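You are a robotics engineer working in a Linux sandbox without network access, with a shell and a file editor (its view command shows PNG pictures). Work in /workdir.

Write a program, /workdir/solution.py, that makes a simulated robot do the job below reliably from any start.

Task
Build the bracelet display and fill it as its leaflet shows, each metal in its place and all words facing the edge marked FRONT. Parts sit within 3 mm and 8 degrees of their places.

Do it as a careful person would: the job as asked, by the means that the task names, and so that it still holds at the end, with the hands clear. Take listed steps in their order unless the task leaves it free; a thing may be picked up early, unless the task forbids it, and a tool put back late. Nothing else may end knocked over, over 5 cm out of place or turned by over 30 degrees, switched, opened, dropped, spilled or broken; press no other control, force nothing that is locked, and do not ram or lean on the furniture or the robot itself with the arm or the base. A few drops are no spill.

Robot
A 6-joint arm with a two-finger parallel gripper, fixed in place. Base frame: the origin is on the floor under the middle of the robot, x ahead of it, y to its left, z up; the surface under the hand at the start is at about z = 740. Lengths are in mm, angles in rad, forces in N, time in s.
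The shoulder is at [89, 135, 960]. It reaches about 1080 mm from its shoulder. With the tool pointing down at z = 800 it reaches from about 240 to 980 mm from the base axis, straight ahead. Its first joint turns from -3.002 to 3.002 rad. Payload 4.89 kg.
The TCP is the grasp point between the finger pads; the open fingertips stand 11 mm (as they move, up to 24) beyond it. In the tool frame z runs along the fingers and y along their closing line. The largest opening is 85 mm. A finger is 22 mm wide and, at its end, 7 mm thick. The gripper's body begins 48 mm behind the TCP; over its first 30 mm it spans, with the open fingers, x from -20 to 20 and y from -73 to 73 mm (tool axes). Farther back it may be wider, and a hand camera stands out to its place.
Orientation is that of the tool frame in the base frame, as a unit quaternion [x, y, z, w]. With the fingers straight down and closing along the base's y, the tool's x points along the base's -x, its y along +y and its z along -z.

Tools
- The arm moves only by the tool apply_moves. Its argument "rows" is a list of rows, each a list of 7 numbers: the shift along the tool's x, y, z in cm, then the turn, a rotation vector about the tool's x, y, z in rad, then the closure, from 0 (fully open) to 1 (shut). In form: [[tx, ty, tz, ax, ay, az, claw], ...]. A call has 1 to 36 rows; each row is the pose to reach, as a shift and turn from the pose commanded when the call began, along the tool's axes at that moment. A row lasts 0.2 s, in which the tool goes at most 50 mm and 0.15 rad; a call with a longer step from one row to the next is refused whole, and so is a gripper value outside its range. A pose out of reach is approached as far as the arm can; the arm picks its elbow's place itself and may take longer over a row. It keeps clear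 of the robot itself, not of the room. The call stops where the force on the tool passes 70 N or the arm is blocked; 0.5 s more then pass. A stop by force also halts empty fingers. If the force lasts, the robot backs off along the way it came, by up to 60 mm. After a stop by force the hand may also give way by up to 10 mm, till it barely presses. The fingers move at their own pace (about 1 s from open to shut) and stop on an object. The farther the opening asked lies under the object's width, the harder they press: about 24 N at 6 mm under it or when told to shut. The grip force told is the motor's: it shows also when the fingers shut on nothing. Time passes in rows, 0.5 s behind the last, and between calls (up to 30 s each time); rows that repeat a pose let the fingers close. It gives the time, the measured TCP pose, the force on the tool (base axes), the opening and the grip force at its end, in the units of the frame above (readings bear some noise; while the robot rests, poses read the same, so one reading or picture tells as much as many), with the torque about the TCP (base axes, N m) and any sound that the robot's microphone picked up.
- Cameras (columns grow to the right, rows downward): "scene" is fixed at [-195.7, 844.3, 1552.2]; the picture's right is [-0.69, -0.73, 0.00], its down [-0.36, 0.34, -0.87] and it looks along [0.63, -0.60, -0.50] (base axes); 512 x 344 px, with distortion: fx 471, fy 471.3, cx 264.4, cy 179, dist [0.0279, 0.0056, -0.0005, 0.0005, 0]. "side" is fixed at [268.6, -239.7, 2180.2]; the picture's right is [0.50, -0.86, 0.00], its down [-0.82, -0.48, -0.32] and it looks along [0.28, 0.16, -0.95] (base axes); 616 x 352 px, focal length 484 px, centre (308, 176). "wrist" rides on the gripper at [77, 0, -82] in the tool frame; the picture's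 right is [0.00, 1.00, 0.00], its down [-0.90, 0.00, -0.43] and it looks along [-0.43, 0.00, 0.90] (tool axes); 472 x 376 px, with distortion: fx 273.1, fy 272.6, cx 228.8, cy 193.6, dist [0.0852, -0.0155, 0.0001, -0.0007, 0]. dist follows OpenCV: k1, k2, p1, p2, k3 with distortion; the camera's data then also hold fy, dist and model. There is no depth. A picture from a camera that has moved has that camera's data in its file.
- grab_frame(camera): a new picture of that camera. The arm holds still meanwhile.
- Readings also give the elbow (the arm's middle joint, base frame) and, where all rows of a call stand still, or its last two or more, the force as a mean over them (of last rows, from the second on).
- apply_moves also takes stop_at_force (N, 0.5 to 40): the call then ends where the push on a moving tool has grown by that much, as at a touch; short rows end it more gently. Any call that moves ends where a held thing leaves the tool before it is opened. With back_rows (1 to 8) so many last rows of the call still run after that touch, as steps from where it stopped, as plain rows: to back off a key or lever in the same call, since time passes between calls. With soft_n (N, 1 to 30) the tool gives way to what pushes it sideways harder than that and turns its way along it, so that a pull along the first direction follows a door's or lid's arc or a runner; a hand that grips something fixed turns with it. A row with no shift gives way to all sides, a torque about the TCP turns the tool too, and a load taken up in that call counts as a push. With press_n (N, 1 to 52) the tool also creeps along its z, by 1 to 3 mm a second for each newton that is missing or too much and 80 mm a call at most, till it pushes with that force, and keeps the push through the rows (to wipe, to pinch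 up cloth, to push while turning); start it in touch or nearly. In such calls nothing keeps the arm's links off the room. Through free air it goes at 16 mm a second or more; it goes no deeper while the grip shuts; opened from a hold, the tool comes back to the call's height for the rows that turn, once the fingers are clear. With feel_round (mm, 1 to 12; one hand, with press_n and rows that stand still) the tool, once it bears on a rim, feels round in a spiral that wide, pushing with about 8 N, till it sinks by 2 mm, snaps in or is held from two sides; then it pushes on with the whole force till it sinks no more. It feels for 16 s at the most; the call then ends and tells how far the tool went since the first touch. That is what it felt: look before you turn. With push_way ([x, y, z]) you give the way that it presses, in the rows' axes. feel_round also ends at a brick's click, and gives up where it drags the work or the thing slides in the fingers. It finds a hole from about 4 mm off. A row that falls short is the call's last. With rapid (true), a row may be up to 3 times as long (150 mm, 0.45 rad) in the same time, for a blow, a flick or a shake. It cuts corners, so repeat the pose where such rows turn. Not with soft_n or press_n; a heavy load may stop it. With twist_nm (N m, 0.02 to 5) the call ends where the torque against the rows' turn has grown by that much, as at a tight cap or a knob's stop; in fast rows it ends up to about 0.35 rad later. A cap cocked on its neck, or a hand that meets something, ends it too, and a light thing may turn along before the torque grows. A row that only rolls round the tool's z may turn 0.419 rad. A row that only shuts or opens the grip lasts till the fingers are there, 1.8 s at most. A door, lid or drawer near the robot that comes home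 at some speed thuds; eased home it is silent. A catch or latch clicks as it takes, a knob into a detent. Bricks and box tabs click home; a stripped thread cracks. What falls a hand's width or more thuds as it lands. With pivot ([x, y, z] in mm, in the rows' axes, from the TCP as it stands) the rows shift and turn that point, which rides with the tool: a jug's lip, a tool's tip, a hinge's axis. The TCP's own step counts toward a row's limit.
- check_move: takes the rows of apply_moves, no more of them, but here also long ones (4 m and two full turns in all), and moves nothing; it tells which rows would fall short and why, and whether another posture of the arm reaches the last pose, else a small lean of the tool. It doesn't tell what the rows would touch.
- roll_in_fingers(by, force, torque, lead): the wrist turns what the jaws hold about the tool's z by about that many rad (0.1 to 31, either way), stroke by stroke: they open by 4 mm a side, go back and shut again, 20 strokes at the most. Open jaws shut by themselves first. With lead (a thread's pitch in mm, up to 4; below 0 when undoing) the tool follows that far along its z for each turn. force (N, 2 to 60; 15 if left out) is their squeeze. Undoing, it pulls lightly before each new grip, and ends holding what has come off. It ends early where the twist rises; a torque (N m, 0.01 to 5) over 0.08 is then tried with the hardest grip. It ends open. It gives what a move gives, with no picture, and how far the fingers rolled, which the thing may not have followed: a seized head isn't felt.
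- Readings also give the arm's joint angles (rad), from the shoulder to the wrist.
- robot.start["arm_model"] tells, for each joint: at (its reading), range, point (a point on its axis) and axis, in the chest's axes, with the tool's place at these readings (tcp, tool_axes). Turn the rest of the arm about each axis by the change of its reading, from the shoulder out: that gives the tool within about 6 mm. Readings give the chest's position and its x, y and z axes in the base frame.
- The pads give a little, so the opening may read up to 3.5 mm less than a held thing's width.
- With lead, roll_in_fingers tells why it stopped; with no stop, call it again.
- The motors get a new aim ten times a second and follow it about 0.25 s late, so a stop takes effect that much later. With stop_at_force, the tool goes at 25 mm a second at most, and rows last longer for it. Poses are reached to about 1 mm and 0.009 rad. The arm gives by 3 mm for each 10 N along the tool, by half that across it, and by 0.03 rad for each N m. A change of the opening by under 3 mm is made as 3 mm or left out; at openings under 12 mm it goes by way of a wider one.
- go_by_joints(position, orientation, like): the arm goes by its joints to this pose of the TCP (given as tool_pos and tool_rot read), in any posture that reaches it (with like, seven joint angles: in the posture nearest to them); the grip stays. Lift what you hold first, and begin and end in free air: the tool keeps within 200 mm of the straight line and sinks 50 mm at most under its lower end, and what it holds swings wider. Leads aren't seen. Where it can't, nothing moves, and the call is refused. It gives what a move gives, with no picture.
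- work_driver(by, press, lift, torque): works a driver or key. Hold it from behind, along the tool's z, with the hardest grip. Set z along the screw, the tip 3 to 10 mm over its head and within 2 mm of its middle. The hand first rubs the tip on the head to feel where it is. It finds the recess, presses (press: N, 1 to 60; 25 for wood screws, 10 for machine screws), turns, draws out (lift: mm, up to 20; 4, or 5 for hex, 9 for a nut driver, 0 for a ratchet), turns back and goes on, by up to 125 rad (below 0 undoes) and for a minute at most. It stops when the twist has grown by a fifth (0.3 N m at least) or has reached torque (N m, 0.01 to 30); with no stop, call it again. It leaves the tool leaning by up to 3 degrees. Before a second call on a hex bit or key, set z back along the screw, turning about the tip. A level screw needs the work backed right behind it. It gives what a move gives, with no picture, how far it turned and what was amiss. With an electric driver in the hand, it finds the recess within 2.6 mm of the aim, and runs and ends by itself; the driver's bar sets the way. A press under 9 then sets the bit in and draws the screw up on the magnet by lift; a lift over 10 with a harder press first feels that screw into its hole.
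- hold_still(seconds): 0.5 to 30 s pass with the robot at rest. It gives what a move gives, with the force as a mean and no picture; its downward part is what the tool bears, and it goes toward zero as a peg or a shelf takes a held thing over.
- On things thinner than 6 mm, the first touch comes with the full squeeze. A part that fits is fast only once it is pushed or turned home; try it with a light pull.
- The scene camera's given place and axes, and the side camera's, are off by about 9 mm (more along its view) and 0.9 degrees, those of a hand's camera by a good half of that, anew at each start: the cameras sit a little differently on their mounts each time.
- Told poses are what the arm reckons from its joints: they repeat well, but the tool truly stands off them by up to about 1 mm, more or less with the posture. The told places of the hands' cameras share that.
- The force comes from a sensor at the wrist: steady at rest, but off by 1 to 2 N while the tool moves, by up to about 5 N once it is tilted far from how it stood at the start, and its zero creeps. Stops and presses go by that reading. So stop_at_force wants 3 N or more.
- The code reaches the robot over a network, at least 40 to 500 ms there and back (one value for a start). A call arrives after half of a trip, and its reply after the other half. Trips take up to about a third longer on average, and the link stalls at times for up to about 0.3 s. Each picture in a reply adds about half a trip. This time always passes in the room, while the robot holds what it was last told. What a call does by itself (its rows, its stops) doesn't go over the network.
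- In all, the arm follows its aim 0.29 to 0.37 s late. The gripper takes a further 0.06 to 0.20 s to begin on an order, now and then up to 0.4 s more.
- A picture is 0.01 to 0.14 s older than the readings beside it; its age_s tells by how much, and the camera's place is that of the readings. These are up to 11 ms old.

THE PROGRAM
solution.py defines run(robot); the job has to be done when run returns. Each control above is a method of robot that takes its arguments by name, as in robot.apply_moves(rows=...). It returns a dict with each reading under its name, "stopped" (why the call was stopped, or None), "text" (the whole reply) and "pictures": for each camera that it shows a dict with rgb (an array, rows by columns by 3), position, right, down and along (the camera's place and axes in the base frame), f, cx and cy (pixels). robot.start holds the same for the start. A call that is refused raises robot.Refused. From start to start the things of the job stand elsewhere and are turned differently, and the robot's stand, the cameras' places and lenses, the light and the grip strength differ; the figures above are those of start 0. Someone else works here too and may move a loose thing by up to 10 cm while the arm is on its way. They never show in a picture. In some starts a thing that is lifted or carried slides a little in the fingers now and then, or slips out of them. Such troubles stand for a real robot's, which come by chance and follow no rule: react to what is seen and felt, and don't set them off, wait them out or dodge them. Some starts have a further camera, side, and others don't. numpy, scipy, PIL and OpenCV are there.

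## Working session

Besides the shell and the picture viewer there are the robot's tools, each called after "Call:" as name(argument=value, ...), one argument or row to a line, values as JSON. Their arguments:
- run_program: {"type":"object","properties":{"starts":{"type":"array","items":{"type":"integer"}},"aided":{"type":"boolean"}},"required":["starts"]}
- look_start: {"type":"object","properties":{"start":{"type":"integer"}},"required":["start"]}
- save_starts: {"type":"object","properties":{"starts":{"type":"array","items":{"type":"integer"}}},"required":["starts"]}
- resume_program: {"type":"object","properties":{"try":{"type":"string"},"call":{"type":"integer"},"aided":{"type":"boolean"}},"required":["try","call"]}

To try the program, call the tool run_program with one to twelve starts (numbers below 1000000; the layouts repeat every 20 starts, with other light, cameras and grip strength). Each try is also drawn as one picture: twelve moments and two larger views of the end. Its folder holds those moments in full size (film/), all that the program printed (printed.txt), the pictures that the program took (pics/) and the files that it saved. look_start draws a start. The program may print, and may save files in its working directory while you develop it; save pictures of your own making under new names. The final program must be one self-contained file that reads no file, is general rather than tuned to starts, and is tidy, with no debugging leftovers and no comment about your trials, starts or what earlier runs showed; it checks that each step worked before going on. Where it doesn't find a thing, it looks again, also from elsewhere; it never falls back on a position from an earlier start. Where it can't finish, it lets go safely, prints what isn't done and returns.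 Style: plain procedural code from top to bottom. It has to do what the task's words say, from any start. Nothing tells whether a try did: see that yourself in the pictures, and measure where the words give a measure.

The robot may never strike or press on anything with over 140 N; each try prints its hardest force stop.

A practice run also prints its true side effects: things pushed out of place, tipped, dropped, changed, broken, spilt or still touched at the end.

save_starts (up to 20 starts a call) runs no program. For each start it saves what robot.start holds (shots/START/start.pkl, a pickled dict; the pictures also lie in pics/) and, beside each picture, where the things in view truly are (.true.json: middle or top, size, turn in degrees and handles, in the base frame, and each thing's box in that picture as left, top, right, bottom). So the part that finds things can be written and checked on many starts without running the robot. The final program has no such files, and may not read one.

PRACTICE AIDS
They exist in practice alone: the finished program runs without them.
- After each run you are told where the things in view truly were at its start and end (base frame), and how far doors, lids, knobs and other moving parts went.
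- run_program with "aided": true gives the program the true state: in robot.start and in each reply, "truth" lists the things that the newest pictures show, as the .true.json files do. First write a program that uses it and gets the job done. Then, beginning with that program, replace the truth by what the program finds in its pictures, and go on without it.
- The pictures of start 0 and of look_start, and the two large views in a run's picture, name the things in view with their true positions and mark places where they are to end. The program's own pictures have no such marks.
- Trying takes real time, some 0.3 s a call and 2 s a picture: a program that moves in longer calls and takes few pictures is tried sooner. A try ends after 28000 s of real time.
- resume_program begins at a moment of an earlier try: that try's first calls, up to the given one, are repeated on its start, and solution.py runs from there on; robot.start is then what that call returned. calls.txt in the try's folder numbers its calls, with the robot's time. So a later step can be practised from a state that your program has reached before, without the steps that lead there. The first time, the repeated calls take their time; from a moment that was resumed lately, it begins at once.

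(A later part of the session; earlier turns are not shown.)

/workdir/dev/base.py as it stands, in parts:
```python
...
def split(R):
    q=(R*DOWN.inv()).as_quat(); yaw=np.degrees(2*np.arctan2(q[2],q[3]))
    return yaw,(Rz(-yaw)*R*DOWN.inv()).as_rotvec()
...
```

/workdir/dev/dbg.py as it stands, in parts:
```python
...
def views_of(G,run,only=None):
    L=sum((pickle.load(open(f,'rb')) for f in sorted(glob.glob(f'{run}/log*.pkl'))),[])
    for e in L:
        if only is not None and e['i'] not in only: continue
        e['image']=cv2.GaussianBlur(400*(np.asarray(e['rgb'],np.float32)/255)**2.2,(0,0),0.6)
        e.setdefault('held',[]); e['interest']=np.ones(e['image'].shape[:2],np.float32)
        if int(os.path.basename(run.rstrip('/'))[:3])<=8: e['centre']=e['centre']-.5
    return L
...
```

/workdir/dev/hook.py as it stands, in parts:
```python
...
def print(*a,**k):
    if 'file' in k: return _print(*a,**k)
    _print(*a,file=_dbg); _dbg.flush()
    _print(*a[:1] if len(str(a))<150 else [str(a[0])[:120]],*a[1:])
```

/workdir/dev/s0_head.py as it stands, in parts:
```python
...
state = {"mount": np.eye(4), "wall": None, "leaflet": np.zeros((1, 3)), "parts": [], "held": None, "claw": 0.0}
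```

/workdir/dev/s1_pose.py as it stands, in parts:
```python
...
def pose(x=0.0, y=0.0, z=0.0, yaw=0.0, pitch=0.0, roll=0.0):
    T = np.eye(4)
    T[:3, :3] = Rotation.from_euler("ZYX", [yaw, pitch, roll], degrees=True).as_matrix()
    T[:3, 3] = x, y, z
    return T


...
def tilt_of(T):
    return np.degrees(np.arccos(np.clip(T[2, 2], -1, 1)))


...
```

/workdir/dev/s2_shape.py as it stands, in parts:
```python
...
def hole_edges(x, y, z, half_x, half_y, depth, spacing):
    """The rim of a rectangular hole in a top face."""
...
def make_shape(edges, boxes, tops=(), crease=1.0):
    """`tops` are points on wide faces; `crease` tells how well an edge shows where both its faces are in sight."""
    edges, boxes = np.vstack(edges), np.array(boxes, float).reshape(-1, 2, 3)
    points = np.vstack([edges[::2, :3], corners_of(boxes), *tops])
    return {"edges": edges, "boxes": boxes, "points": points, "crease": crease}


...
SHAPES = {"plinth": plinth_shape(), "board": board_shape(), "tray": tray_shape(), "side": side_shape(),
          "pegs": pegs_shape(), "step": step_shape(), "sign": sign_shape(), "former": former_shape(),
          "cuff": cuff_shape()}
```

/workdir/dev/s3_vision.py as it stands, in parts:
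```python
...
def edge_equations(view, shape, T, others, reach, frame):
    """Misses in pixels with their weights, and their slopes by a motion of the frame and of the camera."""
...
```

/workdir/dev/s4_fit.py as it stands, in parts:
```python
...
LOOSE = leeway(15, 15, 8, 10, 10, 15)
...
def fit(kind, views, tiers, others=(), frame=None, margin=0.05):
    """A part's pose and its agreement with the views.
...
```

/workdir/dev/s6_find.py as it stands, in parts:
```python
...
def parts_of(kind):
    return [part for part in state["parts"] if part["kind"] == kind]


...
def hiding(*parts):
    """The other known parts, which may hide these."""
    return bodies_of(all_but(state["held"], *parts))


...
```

```bash
cd /workdir/dev; N=16 python3 rep.py '025*' | cut -c1-170; cat t_fw.py; cat t_sign.py; cat mk_cases.py bench2.py; free -m; df -h /workdir | tail -1; ls /workdir/runs | tail -20
```

```text
025_start25 Not done: sign cpu 349 | max mm 1.4 deg 1.3 | retries {'lower': 2, 'sign': 2}
     44 right side: down 0 0 True slide -0.0 d 0.7 -0.2 11.1 | -0.1 0.0 0.0
     45 right side: down 0 0 True slide -0.0 d 0.6 0.5 11.0 | -0.1 0.2 0.1
     48 right side: down 0 0 True slide -0.0 d 0.2 -0.6 11.5 | -0.1 -0.1 0.1
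025_start26 The display is built and filled. cpu 153 | max mm 1.5 deg 2.6 | retries {}
     26 right side: down 0 0 True slide -0.0 d -0.1 0.3 10.7 | 0.1 -0.2 -0.3
     124 right f upper: hold 0.54 39.6 0.0 0.1 -3.1 | 1.0 0.0 -0.1
     125 right f upper: hold 0.52 39.6 -0.0 0.1 -3.0 | 1.0 -0.0 0.2
025_start29 Not done: right former of the lower step cpu 562 | max mm 1.4 deg 1.2 | retries {'lower': 2, 'right f lower': 12}
     26 right side: down 0 0 True slide -0.0 d -0.4 0.2 12.0 | -0.0 0.6 -0.2
     27 right side: down 0 0 True slide -0.0 d 0.6 -0.1 10.9 | -0.0 -0.0 -0.4
     49 lower: STOP travel<carry<carry<lower stopped in row 9: the held thing left the tool; the commanded pose is
      lower: The step slipped out of the fingers.
     53 lower: hunt wide 0.56 283.9 540.9 748.5 | 132.8 -0.1 -19.7
     57 lower: hunt 0.57 284.1 540.8 748.9 | 132.8 -0.1 -20.0
     92 left f lower: down 0 0 True slide 0.0 d -0.0 0.6 5.9 | -0.0 -0.1 0.1
     113 right f lower: STOP travel<carry<carry<lower stopped in row 11: the held thing left the tool; the commanded pose is
      right f lower: The former slipped out of the fingers.
     117 right f lower: hunt wide 0.81 764.6 302.0 769.9 | 128.9 0.9 -179.2
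     121 right f lower: hunt 0.83 764.7 302.1 769.7 | -51.1 -0.5 179.3
     144 right f lower: hold 0.35 54.8 1.8 0.1 -2.2 | 1.0 -2.4 -0.1
     157 right f lower: down 0 0 True slide 0.0 d 0.2 -0.3 10.4 | -0.0 -0.0 0.2
     158 right f lower: down 0 0 True slide 0.0 d 0.7 -0.0 10.9 | 0.0 -0.0 -0.5
     161 right f lower: down 0 0 True slide -0.0 d 0.7 0.0 10.6 | 0.0 0.1 0.0
     162 right f lower: down 1.2 0 True slide 0.0 d 1.6 -0.4 10.8 | 0.0 0.1 -0.1
025_start30 Not done: right former of the upper step cpu 765 | max mm 1.4 deg 1.7 | retries {'lower': 3, 'right f upper': 12}
     45 lower: STOP travel<carry<carry<lower stopped in row 7: the held thing left the tool; the commanded pose is
      lower: The step slipped out of the fingers.
     49 lower: hunt wide 0.59 139.9 542.4 740.1 | 155.5 0.2 1.1
     53 lower: hunt 0.59 140.0 542.4 740.0 | 155.5 0.2 0.7
     65 lower: hunt wide 0.59 60.8 557.0 739.8 | 155.8 0.1 1.1
     69 lower: hunt 0.59 60.8 557.2 739.9 | 155.8 0.1 -1.0
     125 right f lower: hold 0.49 39.6 0.1 0.0 -2.3 | 0.6 0.0 -0.0
     126 right f lower: hold 0.46 39.6 0.1 0.0 -2.3 | 0.3 0.0 -0.2
     136 left f upper: hold 0.57 40.0 0.9 0.2 -2.7 | 1.1 3.8 -0.2
     137 left f upper: hold 0.50 40.0 0.9 0.2 -2.8 | 1.3 3.2 -0.3
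     157 right f upper: STOP travel<carry<carry<lower stopped in row 31: the held thing left the tool; the commanded pose is
      right f upper: The former slipped out of the fingers.
     161 right f upper: hunt wide 0.84 630.8 180.1 769.4 | 35.1 -1.6 179.7
     165 right f upper: hunt 0.79 630.9 180.3 769.5 | 35.1 0.3 179.4
     198 right f upper: hold 0.43 39.6 0.2 0.1 0.2 | -1.0 7.0 0.6
     201 right f upper: down 0 0 True slide -0.0 d 2.0 -0.4 13.4 | 0.2 -0.2 0.2
025_start31 The display is built and filled. cpu 157 | max mm 1.6 deg 3.1 | retries {'aluminium cuff left f lower': 2}
     26 right side: down 0 0 True slide 0.0 d 0.4 0.4 10.9 | -0.0 -0.3 -0.4
     36 left side: hold 0.36 10.1 -0.0 0.3 -0.6 | -0.1 25.7 0.0
     37 left side: hold 0.40 10.1 0.9 -0.3 -1.0 | -0.0 6.9 0.0
     132 aluminium cuff left f lower: missed: opening 56.2 for 58.0, None d 0.1 0.3 -0.1 | -0.4 0.2 0.2
     142 aluminium cuff left f lower: hold 0.71 56.9 3.0 0.3 0.1 | -2.4 0.0 0.5
     197 copper cuff left f upper: hold 0.19 57.6 -0.0 0.0 -0.0 | 0.0 -0.0 0.9
     198 copper cuff left f upper: hold 0.18 57.6 -0.0 -0.1 -0.0 | -0.2 0.0 0.3
     199 copper cuff left f upper: hold 0.18 57.6 -0.0 -0.1 -0.0 | -0.6 0.0 0.7
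     200 copper cuff left f upper: down 0 0 True slide -0.0 d -0.2 -0.5 24.9 | 0.1 0.5 -0.3
     201 copper cuff left f upper: hold 0.24 57.2 4.1 -0.1 0.4 | -1.2 0.0 0.7
     201 copper cuff left f upper: down 0 0 True slide -0.4 d -0.5 -1.2 24.7 | 0.1 -0.1 -0.0
     204 copper cuff left f upper: hold 0.28 57.2 0.5 0.0 0.4 | 1.3 -12.8 0.2
     204 copper cuff left f upper: down 0 0 True slide 0.4 d -2.9 -0.6 16.0 | 0.1 -0.2 -0.2
025_start32 The display is built and filled. cpu 166 | max mm 1.7 deg 1.9 | retries {'brass cuff right f upper': 2}
     55 upper: hold 0.40 54.0 -0.1 -0.2 -3.9 | 0.0 2.0 -0.0
     208 sign: down 0 0 True slide 0.0 d -0.0 -0.6 11.2 | 0.0 0.0 0.1
from bench0 import *
for i,c in enumerate(C):
    if c['part']['kind']!='former' or c['next'] is None or 20<tilt_of(c['next'])<160: continue
    part,V=prep(c); V=V[:4]; follow_display(V); m=middle_of('former',c['next']); yaw=bearing(c['next'][:3,0])
    o=[]
    for roll in (0,180):
        gs=[pose(*m[:2],m[2]+dz,yaw,0,roll)@pose(z=-13) for dz in (-4,0,4)]
        T,s=fit('former',V,[(gs,LEVEL)],hiding()); o.append('%.2f w%.2f z%.1f'%(s,weakest_agreement('former',V,T,hiding()),middle_of('former',T)[2]-13-TABLE))
    print(i,c['run'],[t[1] for t in c['truth'].values()],'up',o[0],'| down',o[1])
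from t_hunt import *
import warnings; warnings.simplefilter('ignore')
for run in sorted(glob.glob('/workdir/runs/02[05]*')):
    L=sum((pickle.load(open(f,'rb')) for f in [run+'/log00.pkl']),[])
    k=int([l for l in open(run+'/dbg.txt') if 'found side' in l][0][1:].split(']')[0])
    for e in L[k-2:k+1]:
        e['image']=cv2.GaussianBlur(400*(np.asarray(e['rgb'],np.float32)/255)**2.2,(0,0),0.6); e['held']=[]; e['interest']=np.ones(e['image'].shape[:2],np.float32)
    V=L[k-2:k+1]; state.update(L[k+1]['state']); state['parts']=all_but(*parts_of('sign'))
    sd=min(parts_of('side'),key=lambda p:np.hypot(*p['pose'][:2,3]))['pose']; g=sd@pose(yaw=-90)@pose(0,-47,-12)
    T,s=fit_loose('sign',V,g,hiding()); c=np.median(colours_at(V,T,INSIDE['sign'],hiding()),axis=0)
    f=np.median([p['colour'] for p in parts_of('former')],axis=0); st=parts_of('step')[0]['colour']
    rk=[[j for j,(sc,X) in enumerate(search(v,'sign',1.1*(camera_of(v)[2,3]-TABLE),[pose(z=12)],8)) if apart(X,T)[0]<10] for v in V]
    print(run[14:],'%.2f'%s,c,'ratio %.2f'%(c[0]/state['plinth_red']),'former %.2f'%(f[0]/state['plinth_red']),'step %.2f'%(st[0]/state['plinth_red']),'words %.2f %.2f'%(sign_words(V,T),sign_words(V,T@pose(yaw=180))),tint_of(c),tint_of(st),state['table_tint'],[(round(float(fit_loose('sign',V,X,hiding())[1]),2),round(float(max(sign_words(V,X),sign_words(V,X@pose(yaw=180)))),2)) for sc,X in search(V[0],'sign',380,[pose(z=12)],4)])
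# collects all recorded hunts into cases.pkl
from t_hunt import *
C=[]
for run in sorted(glob.glob('/workdir/runs/0*')):
    if not os.path.exists(run+'/snaps.pkl') or 'hunt' not in open(run+'/dbg.txt').read(): continue
    L=views_of(G,run); S=pickle.load(open(run+'/snaps.pkl','rb')); ns=sorted(S); seen=[]
    for k,n in enumerate(ns):
        st,jobs=pickle.loads(S[n]); f=[p for p in st['parts'] if p['fallen']]
        if not f: continue
        part=f[0]; part.setdefault('last_held',part['pose'])
        if any(np.allclose(part['last_held'],s) for s in seen): continue
        seen.append(part['last_held'])
        end=ns[k+1] if k+1<len(ns) else 1e9
        V=[e for e in L if n<e['n']<=end]
        if len(V)<4: continue
        if part['kind'] in INSIDE and 'colour' not in part: 
            state.clear(); state.update(st); part['colour']=np.median(colours_at(L[9:18],part['home'],INSIDE[part['kind']]),axis=0)
        key={'cuff':'wide cuff'}.get(part['kind'],part['kind'])
        known=[middle_of(p['kind'],p['pose']) for p in st['parts'] if p['kind']==part['kind'] and p is not part]
        tr={}
        for v in V:
            for x in (v['truth'] or []):
                if key in x['name'] and not (key=='step' and 'stepped' in x['name']) and min([np.linalg.norm(q-x['centre']) for q in known]+[99])>15: tr[tuple(x['centre'])]=(x['yaw'],x['tilt'])
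        nxt=None
        if k+1<len(ns):
            s2,_=pickle.loads(S[ns[k+1]]); c=[p for p in s2['parts'] if p['kind']==part['kind'] and np.allclose(p['home'],part['home'])]
            if c: nxt=c[0]['pose']
        for v in V: v.pop('state',None); v.pop('image'); v.pop('interest')
        C.append(dict(run=os.path.basename(run),n=n,st=st,part=part,views=V,truth=tr,next=nxt))
        print(len(C)-1,C[-1]['run'],n,V[0]['i'],len(V),part['kind'],'from',middle_of(part['kind'],part['last_held']).round(),'next',nxt is not None and middle_of(part['kind'],nxt).round(),nxt is not None and round(tilt_of(nxt)),tr)
pickle.dump(C,open('cases.pkl','wb'))
# fallen_poses on the first round of each case
from bench0 import *
import bench1
def one(i):
    cv2.setNumThreads(1)
    c=C[i]; part,V=prep(c); V=V[:4]; kind=part['kind']
    sg=[p for p in [*state['parts'],part] if p['kind']=='sign']
    state['parts']=all_but(*parts_of('tray')); sg and add_part('tray',levelled(sg[0]['home'])@pose(0,-35,-12),[])
    follow_display(V); t=time.time(); o=[]; seen=[]
    for T,s in fallen_poses(part,V,240):
        m=middle_of(kind,T)
        if len(seen)<3 and all(np.linalg.norm(m-q)>40 for q in seen):
            seen.append(m); part['pose']=T; tell_way_up(part,V); T=part['pose']
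            o.append('%.2f %s t%d'%(s,'OK' if bench1.right(i,kind,T) else 'wrong',tilt_of(T)))
    print(i,kind,o,bench1.truth(i) and bench1.truth(i)[1],'%.0fs'%(time.time()-t),flush=True)
if __name__=='__main__':
    with Pool(2) as p: p.map(one,[int(a) for a in sys.argv[1:]] or [i for i in range(len(C)) if i!=5],1)
               total        used        free      shared  buff/cache   available
Mem:            3984         325        2438          13        1442        3659
Swap:              0           0           0
/dev/vda        252G   12G   71G  14% /
020_start23
020_start24
020_start27
020_start28
021_start0
021_start3
021_start5
021_start6
022_start11
022_start12
022_start16
022_start9
023_start9
024_start11
025_start25
025_start26
025_start29
025_start30
025_start31
025_start32
```

```bash
cd /workdir/runs; grep -n -A32 '== copper cuff on the left former of the upper' 025_start31/dbg.txt | cut -c1-130; cat /workdir/dev/bench0.py /workdir/dev/ov.py; cat /workdir/dev/t_hunt.py | head -30
```

```text
256:[191] == copper cuff on the left former of the upper step 746.0 15.1 740.0 | -22.9 0.0 0.0
257-[193]   display 0.71 d 0.0 -0.3 0.1 | 0.0 0.0 0.0
258-[193]   refit former 0.72 d -0.0 -0.0 0.1 | 0.1 0.0 -0.0
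259-[195]   refit cuff 0.21 d 0.0 -0.6 -0.1 | 0.6 0.0 -0.0
260-[195]   grasp merit 1.2 room 5.9 w 57 0.0 0.0 28.8 | -54.0 0.0 0.0
261-[196]   refit cuff 0.25 d 0.4 -0.3 -0.0 | -1.4 -0.0 0.0
262-[197]   hold 0.19 57.6 -0.0 0.0 -0.0 | 0.0 -0.0 0.9
263-[198]   hold 0.18 57.6 -0.0 -0.1 -0.0 | -0.2 0.0 0.3
264-[199]   hold 0.18 57.6 -0.0 -0.1 -0.0 | -0.6 0.0 0.7
265-[200]   hold 0.22 57.2 0.0 -0.1 0.0 | 0.3 -0.0 0.1
266-[200]   down 0 0 True slide -0.0 d -0.2 -0.5 24.9 | 0.1 0.5 -0.3
267-[201]   hold 0.24 57.2 4.1 -0.1 0.4 | -1.2 0.0 0.7
268-[201]   down 0 0 True slide -0.4 d -0.5 -1.2 24.7 | 0.1 -0.1 -0.0
269-[203]   display 0.70 d -0.0 -0.1 0.0 | -0.0 0.0 -0.0
270-[203]   refit former 0.73 d 0.1 0.0 0.1 | 0.3 0.0 -0.0
271-[204]   hold 0.28 57.2 0.5 0.0 0.4 | 1.3 -12.8 0.2
272-[204]   down 0 0 True slide 0.4 d -2.9 -0.6 16.0 | 0.1 -0.2 -0.2
273-[205]   twisted 0.35 -2.6 0.2 2.1 | -24.8 -5.8 3.0
274-[205]   hold 0.36 50.0 0.0 -0.1 0.0 | 0.8 -0.0 0.5
275-[205]   down 1.2 0 True slide 0.0 d 2.5 -0.2 -1.0 | -0.1 0.0 -0.2
276-[207]   display 0.64 d -0.3 0.1 -0.1 | 0.1 -0.0 -0.0
277-[207]   refit cuff 0.33 d -1.0 0.6 0.0 | -3.5 0.0 -0.0
278-[207]   placed True d 1.0 -1.0 0.0 | -3.1 0.0 -0.0
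279-[207] snap 986
280-[207] == sign 373.2 641.5 751.8 | -45.1 0.0 -0.0
281-[209]   display 0.59 d 0.3 0.0 -0.2 | 0.0 -0.0 -0.0
282-[211]   refit sign 0.63 d -0.1 0.2 0.1 | -0.0 0.0 0.0
283-[211]   grasp merit 5.0 room 21.7 w 4 0.0 0.0 38.4 | 0.0 0.0 0.0
284-[212]   refit sign 0.63 d -0.0 -0.1 0.0 | 0.0 0.0 0.0
285-[213]   hold 0.41 4.0 0.0 -0.1 0.0 | 0.1 0.0 0.0
286-[214]   hold 0.48 4.0 -0.0 0.1 0.0 | 0.1 0.0 0.0
287-[215]   hold 0.50 4.0 0.0 0.1 0.0 | -0.0 0.0 0.0
288-[215]   down 0 0 True slide -0.0 d 0.1 -0.1 0.6 | -0.3 0.0 0.1
# dumps all candidate fits of the first round of each case
from t_hunt import *
import warnings; warnings.simplefilter('ignore')
from multiprocessing import Pool
C=pickle.load(open('cases.pkl','rb'))
def prep(c):
    state.clear(); state.update(c['st']); part=c['part']; state['parts']=all_but(part)
    state.setdefault('leaflet',np.zeros((1,3)))
    for e in c['views']:
        e['image']=cv2.GaussianBlur(400*(np.asarray(e['rgb'],np.float32)/255)**2.2,(0,0),0.6); e['held']=[]; e['interest']=np.ones(e['image'].shape[:2],np.float32)
    return part,c['views']
def cands(part, views):
    kind, start, views = part["kind"], part["last_held"], [narrowed(view, part) for view in views]
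    middle, top = middle_of(kind, pose()), start[2, 3] - TABLE + 15
    leans = [pose(pitch=pitch, roll=roll) @ pose(*-middle) for pitch, roll in sorted(set(LEANS[kind]))]
    rests = [shifted(T, z=height - transform(T, SHAPES[kind]["points"])[:, 2].min())
             for T in leans for height in np.arange(4, np.clip(top, 5, 30 if kind == "side" else 125), 22)]
    found = [pair for view in views for pair in search(view, kind, 220, rests, 2, 3.0, range(0, *FALLEN_TURNS[kind]))]
    guesses = [shifted(start, z=-drop) for drop in np.arange(0, top, 8)]
    for _, T in sorted(found, key=lambda pair: -pair[0]):
        if len(guesses) < 100 and not any(np.all(np.array(apart(T, other)) < 8) for other in guesses):
            guesses.append(T)
    return found,[fit(kind, views, [([T], LOOSE)], hiding()) for T in guesses]
def one(i):
    cv2.setNumThreads(1)
    c=C[i]; part,V=prep(c); follow_display(V[:4]); t=time.time(); r=cands(part,V[:4]); return i,r,time.time()-t
if __name__=='__main__':
    with Pool(2) as p: R=p.map(one,[i for i in range(len(C)) if i!=5],1)
    pickle.dump(R,open('bench0.pkl','wb')); print([round(r[2]) for r in R])
# usage: ov.py run idx,idx,.. [scale] [cols] [n=no overlay]   (state taken from the NEXT look unless index ends with '!')
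from dbg import *
G=source('s0_head','s1_pose','s2_shape','s3_vision','s4_fit'); globals().update({k:v for k,v in G.items() if not k.startswith('__')})
run=glob.glob('/workdir/runs/'+sys.argv[1]+'*')[0]; L=views_of(G,run,[int(a.split(':')[0]) for a in sys.argv[2].split(',')] if len(sys.argv)>2 else [])
if len(sys.argv)<3:
    print(' | '.join(f"{e['i']} n{e['n']} {e['by']}" for e in L)); sys.exit()
sc=float(sys.argv[3]) if len(sys.argv)>3 else 1.5; cols=int(sys.argv[4]) if len(sys.argv)>4 else 2; ims=[]
for a in sys.argv[2].split(','):
    i=int(a.split(':')[0]); j=int(a.split(':')[1]) if ':' in a else i
    v=L[i]; st=L[j]['state']; state['mount']=st['mount']; items=[]
    for p in st['parts']:
        if p['kind'] not in SHAPES: continue
        items.append((SHAPES[p['kind']], v['tool']@np.diag([-1.,1,-1,1])@st['in_hand'] if p is st['held'] else p['pose']))
    v['held']=[]
    if len(sys.argv)>5: items=[]
    v['rgb']=np.uint8(255*(v['rgb']/255.)**0.75)
    im=overlay(G,v,items,sc); cv2.putText(im,f"{i} {v['by']}",(5,im.shape[0]-8),0,.5,(0,255,255)); ims.append(im)
grid(ims,cols,'../pics/a.png')
# t_hunt.py RUN [k] : replays the k-th hunt of a run
from dbg import *
import time
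G=source('s0_head','s1_pose','s2_shape','s3_vision','s4_fit','s5_move','s6_find','s7_handle'); G['show']=lambda *a:None
globals().update({k:v for k,v in G.items() if not k.startswith('__')})
def txt(T): return 'None' if T is None else '%.1f %.1f %.1f | %.1f %.1f %.1f'%(*T[:3,3],*Rotation.from_matrix(T[:3,:3]).as_euler('ZYX',degrees=True))
def cases(run):
    run=glob.glob('/workdir/runs/'+run)[0]; L=views_of(G,run); S=pickle.load(open(run+'/snaps.pkl','rb'))
    for n,s in S.items():
        st,jobs=pickle.loads(s); f=[p for p in st['parts'] if p['fallen']]
        if not f: continue
        V=[e for e in L if e['n']>n][:4]
        if len(V)<4: continue
        state.clear(); state.update(st); part=f[0]; part.setdefault('last_held',part['pose']); state['parts']=all_but(part); follow_display(V)
        if part['kind'] in INSIDE and 'colour' not in part: part['colour']=np.median(colours_at(L[9:18],part['home'],INSIDE[part['kind']]),axis=0)
        key={'cuff':'wide cuff'}.get(part['kind'],part['kind'])
        known=[middle_of(p['kind'],p['pose']) for p in parts_of(part['kind'])]
        tr=[x for x in (V[-1]['truth'] or []) if key in x['name'] and not (key=='step' and 'stepped' in x['name']) and min([np.linalg.norm(k-x['centre']) for k in known]+[99])>15]
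        yield n,part,V,[(x['centre'],x['yaw'],x['tilt']) for x in tr]
if __name__=='__main__':
  for r in sys.argv[1:]:
    for n,part,V,tr in cases(r):
        t=time.time(); T,s=fallen_pose(part,V); print(r,n,V[0]['i'],part['kind'],'%.2f'%s,txt(T),'mid',T is not None and middle_of(part['kind'],T).round(),'truth',tr,'%.0fs'%(time.time()-t))
```

```bash
cd /workdir/dev; export OMP_NUM_THREADS=1 OPENBLAS_NUM_THREADS=1; grep -n 'found cuff' ../runs/025_start31/dbg.txt; python3 ov.py 025_start31 194:196,195:196,196:197,199:200 1.6 2; ls ../runs/025_start31 | head -30
```

```text
10:[15] found cuff 0.60 707.5 105.6 748.0 | -45.1 0.0 -0.0
11:[15] found cuff 0.58 637.6 208.2 748.0 | 121.8 0.0 -0.0
12:[15] found cuff 0.57 849.1 64.6 748.1 | -113.8 0.0 -0.0
13:[15] found cuff 0.56 737.2 149.4 748.1 | 134.8 0.0 -0.0
14:[15] found cuff 0.38 639.0 34.6 740.0 | 26.2 -0.0 -0.0
15:[15] found cuff 0.36 746.1 15.7 740.1 | -17.7 0.0 0.0
calls.txt
dbg.txt
film
film.png
log00.pkl
log01.pkl
log02.pkl
log03.pkl
log04.pkl
pics
printed.txt
snaps.pkl
solution.py
state.pkl
trace.txt
```

View /workdir/pics/a.png

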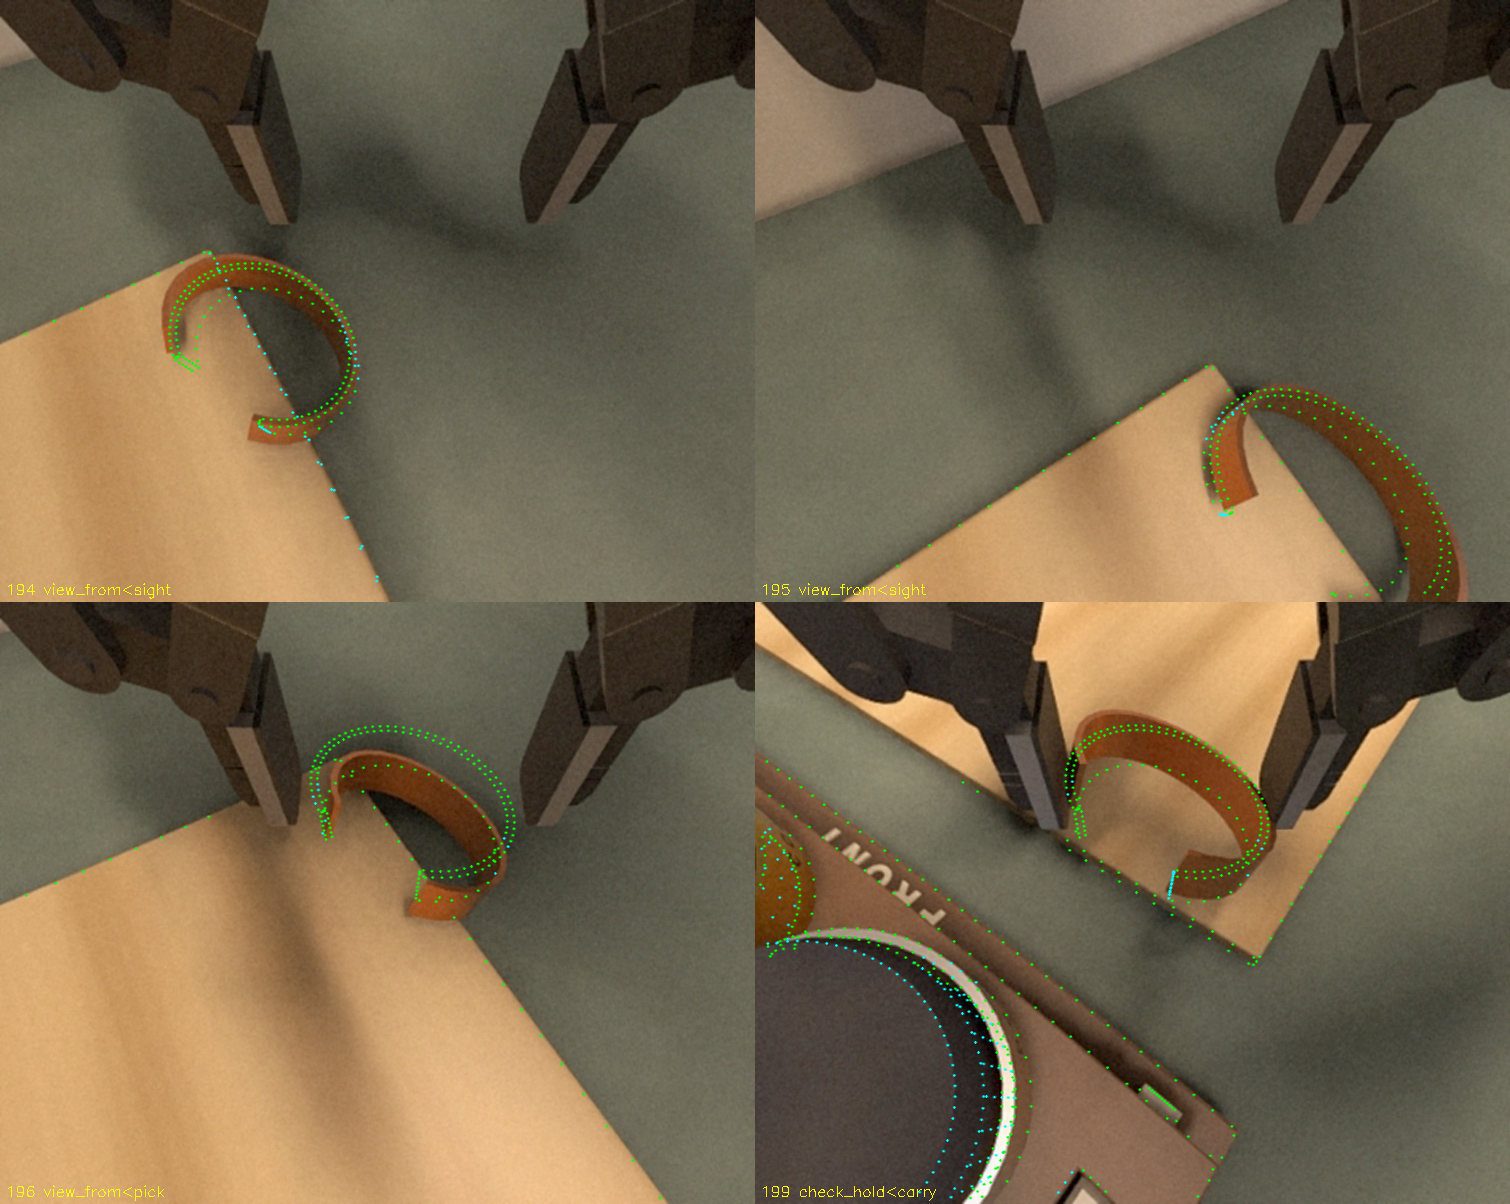

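```bash
cd /workdir/dev; export OMP_NUM_THREADS=1 OPENBLAS_NUM_THREADS=1; sed -n '/hunt 0.83/,+34p' ../runs/025_start29/dbg.txt | grep -v metals | grep -v 'refit cuff' | cut -c1-110; python3 ov.py 025_start29 119,152,153,154 1.2 2 n
```

```text
[121] hunt 0.83 764.7 302.1 769.7 | -51.1 -0.5 179.3
[125]   display 0.64 d -0.6 -0.6 0.1 | 0.2 -0.0 -0.0
[125]   refit former 0.73 d 0.0 0.3 -0.0 | 0.4 0.0 -0.0
[125]   final middle former of the lower step True d 0.5 0.6 -0.1 | -0.4 -0.0 -0.0
[125]   refit former 0.78 d 0.5 0.1 -0.1 | 0.2 0.0 0.0
[125]   final left former of the lower step True d 0.9 0.5 -0.1 | -1.0 -0.0 -0.0
[125]   refit step 0.46 d -0.6 -0.1 0.5 | 0.2 0.0 0.0
[125]   final upper step True d -0.4 0.6 -0.7 | -0.6 -0.3 -0.2
[125] snap 565
[125] == right former of the lower step 764.7 302.1 769.7 | -51.1 -0.5 179.3
[128]   refit former 0.62 d 1.1 0.9 -0.2 | -0.6 -0.7 1.7
[128]   grasp merit -13.8 room 7.0 w 55 0.0 16.4 -3.4 | 90.0 -45.0 180.0
[129]   refit former 0.72 d -0.0 -0.0 0.4 | 0.5 0.0 0.4
[130]   hold 0.53 54.8 0.5 0.7 -0.5 | 0.2 -0.0 1.3
[131]   hold 0.55 54.8 -0.0 0.1 0.0 | 0.3 -0.0 0.1
[132]   hold 0.52 54.8 -0.0 0.1 -0.0 | 0.2 -0.0 0.1
[133]   hold 0.52 54.8 -0.0 0.1 -0.0 | 0.2 -0.0 0.1
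[133]   down 0 0 True slide 0.0 d -0.2 0.1 -0.0 | 0.0 0.1 -0.2
[137]   refit former 0.27 d -0.5 -2.1 -1.7 | 4.5 0.8 -0.1
[137] snap 624
[137] == right former of the lower step 364.8 341.2 757.8 | 90.9 -4.4 89.9
[140]   refit former 0.51 d 0.6 2.5 -1.7 | -2.8 -2.3 2.8
[140]   grasp merit -11.8 room 4.4 w 55 0.0 9.9 25.8 | -90.0 -37.5 0.0
[141]   refit former 0.53 d -0.0 0.1 -0.2 | -0.7 -0.0 -0.8
[142]   hold 0.45 54.8 -0.9 0.0 0.2 | -0.1 0.0 0.1
[143]   hold 0.44 54.8 0.0 0.0 -0.0 | 0.0 0.0 0.1
[144]   hold 0.35 54.8 1.8 0.1 -2.2 | 1.0 -2.4 -0.1
[144]   down 0 0 True slide 0.7 d 0.2 -0.0 0.7 | 0.4 -0.2 -0.2
[148]   refit former 0.66 d 0.2 2.1 3.7 | -1.4 -0.1 0.2
[148] snap 673
[148] == right former of the lower step 310.5 407.2 744.4 | 134.0 0.3 -0.1
```

View /workdir/pics/a.png

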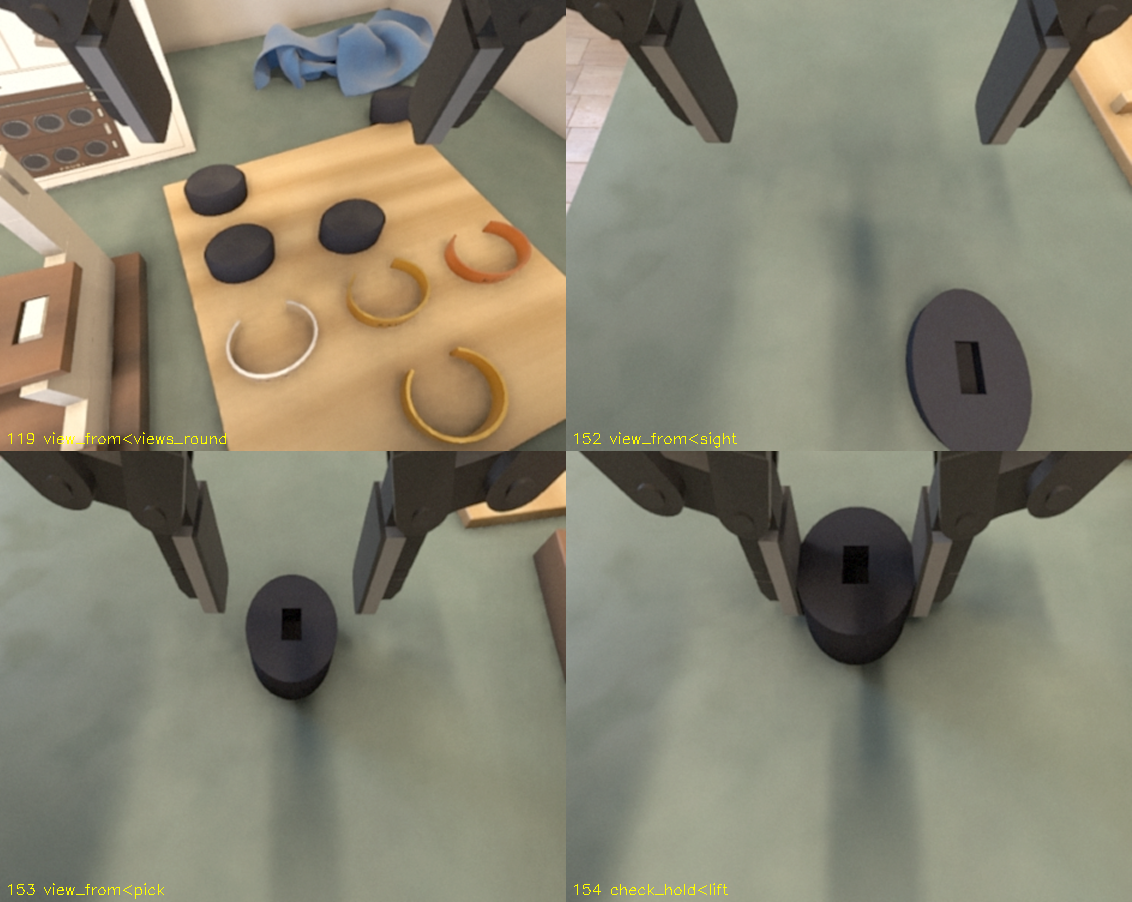

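```bash
cd /workdir/dev; export OMP_NUM_THREADS=1 OPENBLAS_NUM_THREADS=1; cat dbg.py; cat > t_sock.py <<'E'
from t_hunt import *
import warnings; warnings.simplefilter('ignore')
def sock(hx,hy):
    rows=hole_edges(0,0,0,hx,hy,8,1.0); rows[:,2::3]*=-1
    return make_shape([rows],[])
def ev(V,T,S):
    a=b=0
    for v in V:
        _,w,t,_,_=edge_equations(v,S,T,[(SHAPES['former'],T)],2.5,T); a+=w@t; b+=w.sum()
    return a/max(b,1e-9),b
for run,idx in (('025_start29',[(118,121),(127,128),(134,137),(139,140),(145,148),(151,152)]),('025_start30',[(162,165),(171,172),(178,181),(183,184),(189,192),(195,196)])):
    for a,b in idx:
        L=views_of(G,'/workdir/runs/'+run,list(range(a,b+2))); state.update(L[b+1]['state']); V=L[a:b+1]
        p=[p for p in parts_of('former') if p['handled'] and not p['placed']][0]; o=[]
        for T in (p['pose'],p['pose']@pose(z=21.6,roll=180)):
            T,s=fit('former',V,[([T],LOOSE)],hiding(p)); o.append('t%3d s%.2f '%(tilt_of(T),s)+' '.join('%.2f/%d'%ev(V,T,sock(*h)) for h in ((8.5,4.1),(8.9,4.45),(9.3,4.8))))
        print(run,a,b,V[0]['by'],' | '.join(o))
E
python3 t_sock.py
```

```text
import pickle,sys,json,glob,os
import numpy as np,cv2
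np.set_printoptions(precision=2,suppress=True,linewidth=170)
def overlay(G,view,items,sc=2,grip=False,miss=False,rot=True):
    im=cv2.resize(view['rgb'][:,:,::-1].copy(),None,fx=sc,fy=sc,interpolation=cv2.INTER_CUBIC)
    for i,(sh,T) in enumerate(items):
        rows,px,n,w=G['visible_edges'](view,sh,T,[x for j,x in enumerate(items) if j!=i])
        for p,ww in zip(px,w): cv2.circle(im,tuple(int(v) for v in np.round(((p+.5)*sc-.5)*8)),6,(0,255,0) if ww>.5 else (255,255,0),-1,cv2.LINE_AA,3)
    if grip:
        for b in G['gripper_boxes'](view['opening']):
            c=np.array([[b[i,0],b[j,1],b[k,2]] for i in (0,1) for j in (0,1) for k in (0,1)])
            p=G['project'](view,G['transform'](view['tool'],c))[0]
            cv2.polylines(im,[cv2.convexHull(np.int32((p+.5)*sc))],True,(0,0,255),1)
    return im[::-1,::-1].copy() if rot else im
def grid(ims,cols,f):
    ims=list(ims); h=max(i.shape[0] for i in ims); w=max(i.shape[1] for i in ims)
    ims=[cv2.copyMakeBorder(i,0,h-i.shape[0],0,w-i.shape[1],0) for i in ims]
    while len(ims)%cols: ims.append(np.zeros_like(ims[0]))
    cv2.imwrite(f,np.vstack([np.hstack(ims[i:i+cols]) for i in range(0,len(ims),cols)]))
def source(*names):
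    G={}
    for n in names: exec(compile(open(f'/workdir/dev/{n}.py').read(),n,'exec'),G)
    return G
def views_of(G,run,only=None):
    L=sum((pickle.load(open(f,'rb')) for f in sorted(glob.glob(f'{run}/log*.pkl'))),[])
    for e in L:
        if only is not None and e['i'] not in only: continue
        e['image']=cv2.GaussianBlur(400*(np.asarray(e['rgb'],np.float32)/255)**2.2,(0,0),0.6)
        e.setdefault('held',[]); e['interest']=np.ones(e['image'].shape[:2],np.float32)
        if int(os.path.basename(run.rstrip('/'))[:3])<=8: e['centre']=e['centre']-.5
    return L
def survey_run(s): return sorted(glob.glob(f'/workdir/runs/00[678]_start{s}'))[0]
def truth_of(s):
    return json.load(open(f'/workdir/shots/{s}/pics/000_scene.true.json'))['things']
025_start29 118 121 view_from<views_round t178 s0.84 0.03/159 0.03/171 0.03/184 | t  0 s0.84 0.00/0 0.00/0 0.00/0
025_start29 127 128 view_from<sight t178 s0.62 0.03/100 0.04/108 0.03/116 | t  0 s0.76 0.00/0 0.00/0 0.00/0
025_start29 134 137 view_from<views_round t 90 s0.58 0.04/108 0.03/117 0.03/125 | t 89 s0.74 0.03/14 0.03/15 0.03/17
025_start29 139 140 view_from<sight t 91 s0.54 0.00/0 0.00/0 0.00/0 | t 90 s0.80 0.25/94 0.25/101 0.20/108
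025_start29 145 148 view_from<views_round t  0 s0.67 0.00/0 0.00/0 0.00/0 | t179 s0.80 0.73/155 0.78/169 0.49/186
025_start29 151 152 view_from<sight t  0 s0.77 0.00/0 0.00/0 0.00/0 | t179 s0.88 0.47/88 0.70/95 0.21/102
025_start30 162 165 view_from<views_round t179 s0.82 0.08/147 0.07/159 0.06/171 | t  1 s0.80 0.00/0 0.00/0 0.00/0
025_start30 171 172 view_from<sight t179 s0.73 0.06/100 0.07/108 0.07/116 | t  0 s0.81 0.00/0 0.00/0 0.00/0
025_start30 178 181 view_from<views_round t 89 s0.58 0.06/72 0.05/77 0.06/82 | t 90 s0.73 0.01/68 0.01/73 0.01/78
025_start30 183 184 view_from<sight t 93 s0.46 0.00/0 0.00/0 0.00/0 | t 90 s0.75 0.09/99 0.10/107 0.08/115
025_start30 189 192 view_from<views_round t  0 s0.75 0.00/0 0.00/0 0.00/0 | t179 s0.83 0.70/153 0.75/165 0.48/178
025_start30 195 196 view_from<sight t  0 s0.82 0.00/0 0.00/0 0.00/0 | t179 s0.87 0.51/88 0.59/95 0.22/102
```

```bash
cd /workdir/runs; for r in 0*; do f=$r/dbg.txt; [ -f $f ] || f=$r/printed.txt; s=$(grep -h 'slipped out' $f 2>/dev/null | awk '{print $2}' | tr '\n' ' '); n=$(grep -c 'placed True' $f 2>/dev/null); t=$(grep -c TEST $f); [ "${n:-0}" -gt 0 -o -n "$s" ] && echo -n "$r($n,T$t): $s; "; done; echo
```

```text
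015_start2(0,T0): side ; 015_start4(17,T0): ; 015_start7(16,T0): ; 015_start9(3,T0): step ; 017_start0(1,T2): ; 017_start7(1,T2): ; 018_start0(1,T1): ; 019_start10(2,T1): ; 019_start7(2,T1): ; 020_start21(17,T0): cuff cuff ; 020_start22(17,T0): ; 020_start23(17,T0): side former cuff ; 020_start24(17,T0): cuff ; 020_start27(17,T0): ; 020_start28(17,T0): former cuff ; 021_start0(8,T5): ; 021_start3(8,T5): ; 021_start5(9,T5): ; 021_start6(5,T2): ; 022_start11(2,T1): ; 022_start12(2,T1): ; 022_start16(2,T1): ; 022_start9(2,T1): ; 023_start9(13,T0): step step former cuff ; 024_start11(1,T0): step ; 025_start25(16,T0): ; 025_start26(17,T0): ; 025_start29(6,T0): step former ; 025_start30(9,T0): step former former ; 025_start31(17,T0): ; 025_start32(17,T0): ; grep: 002_start1/printed.txt: No such file or directory
```

```bash
cd /workdir/dev; export OMP_NUM_THREADS=1 OPENBLAS_NUM_THREADS=1; sed -n '/== left side/,+16p' ../runs/025_start31/dbg.txt | cut -c1-110;  sed -n '/== right side/,/== left side/p' ../runs/025_start25/dbg.txt | cut -c1-110; python3 ov.py 025_start31 36:36,36:37,37:38,38:39 1.2 2
```

```text
[29] == left side 436.1 704.6 763.8 | 44.9 -0.0 0.0
[31]   display 0.74 d 0.4 0.5 -0.0 | -0.3 0.0 -0.0
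[33]   refit side 0.59 d 0.1 0.4 0.2 | 0.0 -0.0 -0.0
[33]   grasp merit 5.0 room 50.0 w 10 0.0 22.0 60.5 | 90.0 0.0 0.0
[34]   refit side 0.58 d 0.0 -0.0 -0.1 | -0.0 0.0 -0.0
[35]   hold 0.33 10.1 0.0 0.2 0.0 | -0.0 -0.0 0.0
[36]   hold 0.36 10.1 -0.0 0.3 -0.6 | -0.1 25.7 0.0
[37]   hold 0.40 10.1 0.9 -0.3 -1.0 | -0.0 6.9 0.0
[37]   down 0 0 True slide -1.5 d -0.3 0.3 0.4 | -0.3 0.4 -0.4
[39]   display 0.49 d -0.2 -0.4 -0.0 | 0.0 0.0 -0.0
[39]   refit side 0.69 d -0.3 0.3 -0.2 | 0.1 -0.0 0.0
[39]   placed True d -0.1 -0.1 -0.2 | -0.3 -0.0 0.0
[39] snap 171
[39] == lower step 270.2 538.7 758.0 | 134.8 -0.0 -0.0
[41]   display 0.36 d 0.2 0.2 -0.1 | 0.1 0.0 -0.0
[43]   refit step 0.58 d 0.5 -1.0 -0.2 | 0.1 0.2 -1.5
[43]   grasp merit 5.0 room 7.0 w 54 0.0 0.0 13.9 | 0.0 0.0 0.0
[36] == right side 372.3 775.9 764.0 | 44.9 -0.0 -0.0
[38]   display 0.72 d -0.2 -0.2 0.0 | -0.0 -0.0 0.0
[40]   refit side 0.63 d -0.3 0.2 -0.2 | 0.0 -0.0 -0.0
[40]   grasp merit 5.0 room 6.7 w 10 0.0 22.0 60.5 | 90.0 0.0 0.0
[41]   refit side 0.63 d -0.0 0.0 -0.1 | -0.0 -0.0 -0.0
[42]   hold 0.55 10.0 0.4 0.6 -0.2 | 0.2 -0.0 -0.0
[43]   hold 0.56 10.0 0.0 0.1 0.0 | 0.1 -0.0 -0.0
[44]   hold 0.49 10.0 -0.0 0.0 0.0 | 0.1 0.0 -0.0
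[44]   down 0 0 True slide -0.0 d 0.7 -0.2 11.1 | -0.1 0.0 0.0
[45]   hold 0.48 10.0 -0.0 0.0 0.0 | 0.1 -0.0 -0.0
[45]   down 0 0 True slide -0.0 d 0.6 0.5 11.0 | -0.1 0.2 0.1
[47]   display 0.75 d -0.2 -0.3 0.0 | -0.1 -0.0 0.0
[48]   hold 0.48 10.0 -0.0 -0.0 0.0 | 0.1 -0.0 -0.0
[48]   down 0 0 True slide -0.0 d 0.2 -0.6 11.5 | -0.1 -0.1 0.1
[49]   hold 0.47 10.0 -0.0 -0.0 0.0 | 0.1 -0.0 -0.0
[49]   down 1.2 0 True slide -0.0 d 1.3 0.2 -0.3 | -0.1 -0.0 0.1
[51]   display 0.43 d 0.2 -0.3 0.1 | -0.1 -0.0 0.0
[51]   refit side 0.68 d 0.3 -0.4 -0.1 | -0.1 -0.0 0.0
[51]   placed True d -0.1 1.4 -0.1 | -0.1 -0.0 0.0
[51] snap 206
[51] == left side 402.0 805.5 763.9 | 45.1 -0.0 -0.0
```

View /workdir/pics/a.png

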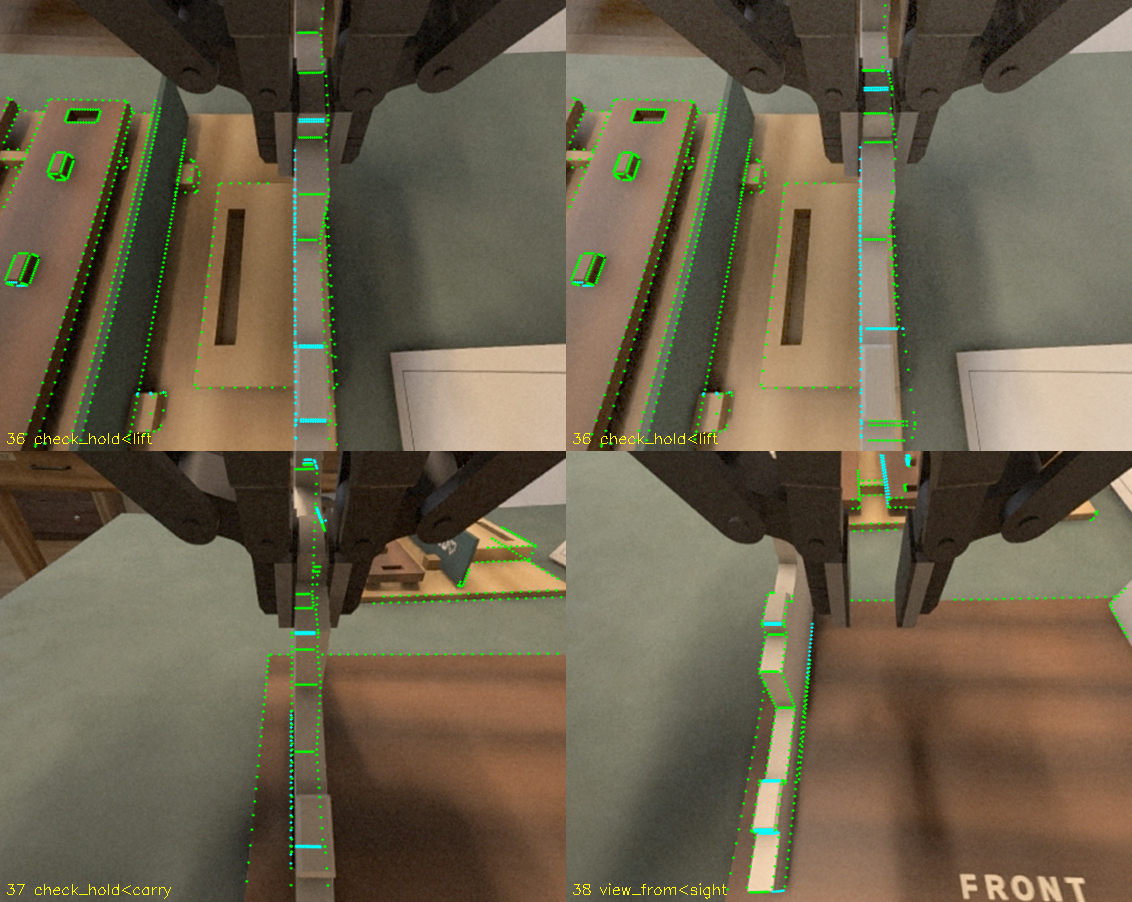

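```bash
cd /workdir/runs; python3 - <<'E'
import glob,re
for f in sorted(glob.glob('0*/dbg.txt')):
    job='';w=''
    o=[]
    for l in open(f):
        t=l.split('] ',1)[-1].strip(); i=l.split(']')[0][1:]
        if t.startswith('=='): job=t.split()[2]
        if t.startswith('grasp'): w=' '.join(t.split()[6:9])
        if t.startswith('hold') and job in('side','step'):
            n=[float(x) for x in re.findall(r'-?\d+\.\d+',t)]
            if abs(n[-2])>2.5 or max(map(abs,n[-6:-3]))>2.5: o.append(f'{i} {job}[{w}] s{n[0]} x{n[-6]} z{n[-4]} p{n[-2]}')
    if o: print(f[:12],'; '.join(o))
E
```

```text
015_start2/d 39 side[10 0.0 22.0] s0.18 x-0.7 z-3.4 p-14.8
015_start4/d 41 step[54 0.0 0.0] s0.36 x-4.5 z0.2 p0.0; 42 step[54 0.0 0.0] s0.39 x4.8 z-0.3 p-0.0
015_start7/d 24 side[10 0.0 22.0] s0.45 x1.1 z-2.8 p0.0; 47 step[54 0.0 0.0] s0.34 x-0.5 z-3.2 p-1.0; 56 step[54 0.0 0.0] s0.41 x-0.0 z-3.3 p-0.0
015_start9/d 33 side[10 0.0 22.0] s0.34 x0.5 z-10.1 p-0.0; 34 side[10 0.0 22.0] s0.48 x-0.3 z-8.9 p-0.0
019_start10/ 35 side[10 0.0 22.0] s0.52 x-0.8 z-3.5 p0.0
019_start7/d 25 side[10 0.0 22.0] s0.42 x-1.4 z-3.3 p-0.0
020_start21/ 25 side[10 0.0 22.0] s0.57 x0.4 z-4.0 p0.0; 26 side[10 0.0 22.0] s0.56 x0.3 z-4.0 p0.0; 29 side[10 0.0 22.0] s0.55 x0.4 z-4.0 p0.0; 30 side[10 0.0 22.0] s0.55 x0.4 z-4.1 p0.0
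020_start23/ 29 side[10 0.0 22.0] s0.64 x-0.2 z-5.3 p-0.0
020_start28/ 35 side[10 0.0 22.0] s0.59 x-0.2 z-5.0 p0.0
021_start3/d 34 side[10 0.0 22.0] s0.53 x-0.8 z-13.4 p0.0; 35 side[10 0.0 22.0] s0.61 x-0.8 z-13.5 p0.0
022_start16/ 25 side[10 0.0 22.0] s0.6 x-0.1 z-6.1 p-0.0
022_start9/d 46 step[54 0.0 0.0] s0.38 x0.5 z-6.5 p-0.0
023_start9/d 14 step[54 13.4 -0.0] s0.23 x4.5 z-1.7 p-0.0; 15 step[54 13.4 -0.0] s0.24 x4.5 z-1.9 p-0.0; 16 step[54 13.4 -0.0] s0.24 x1.6 z-10.2 p-0.0
025_start31/ 36 side[10 0.0 22.0] s0.36 x-0.0 z-0.6 p25.7; 37 side[10 0.0 22.0] s0.4 x0.9 z-1.0 p6.9
025_start32/ 55 step[54 0.0 0.0] s0.4 x-0.1 z-3.9 p2.0
```

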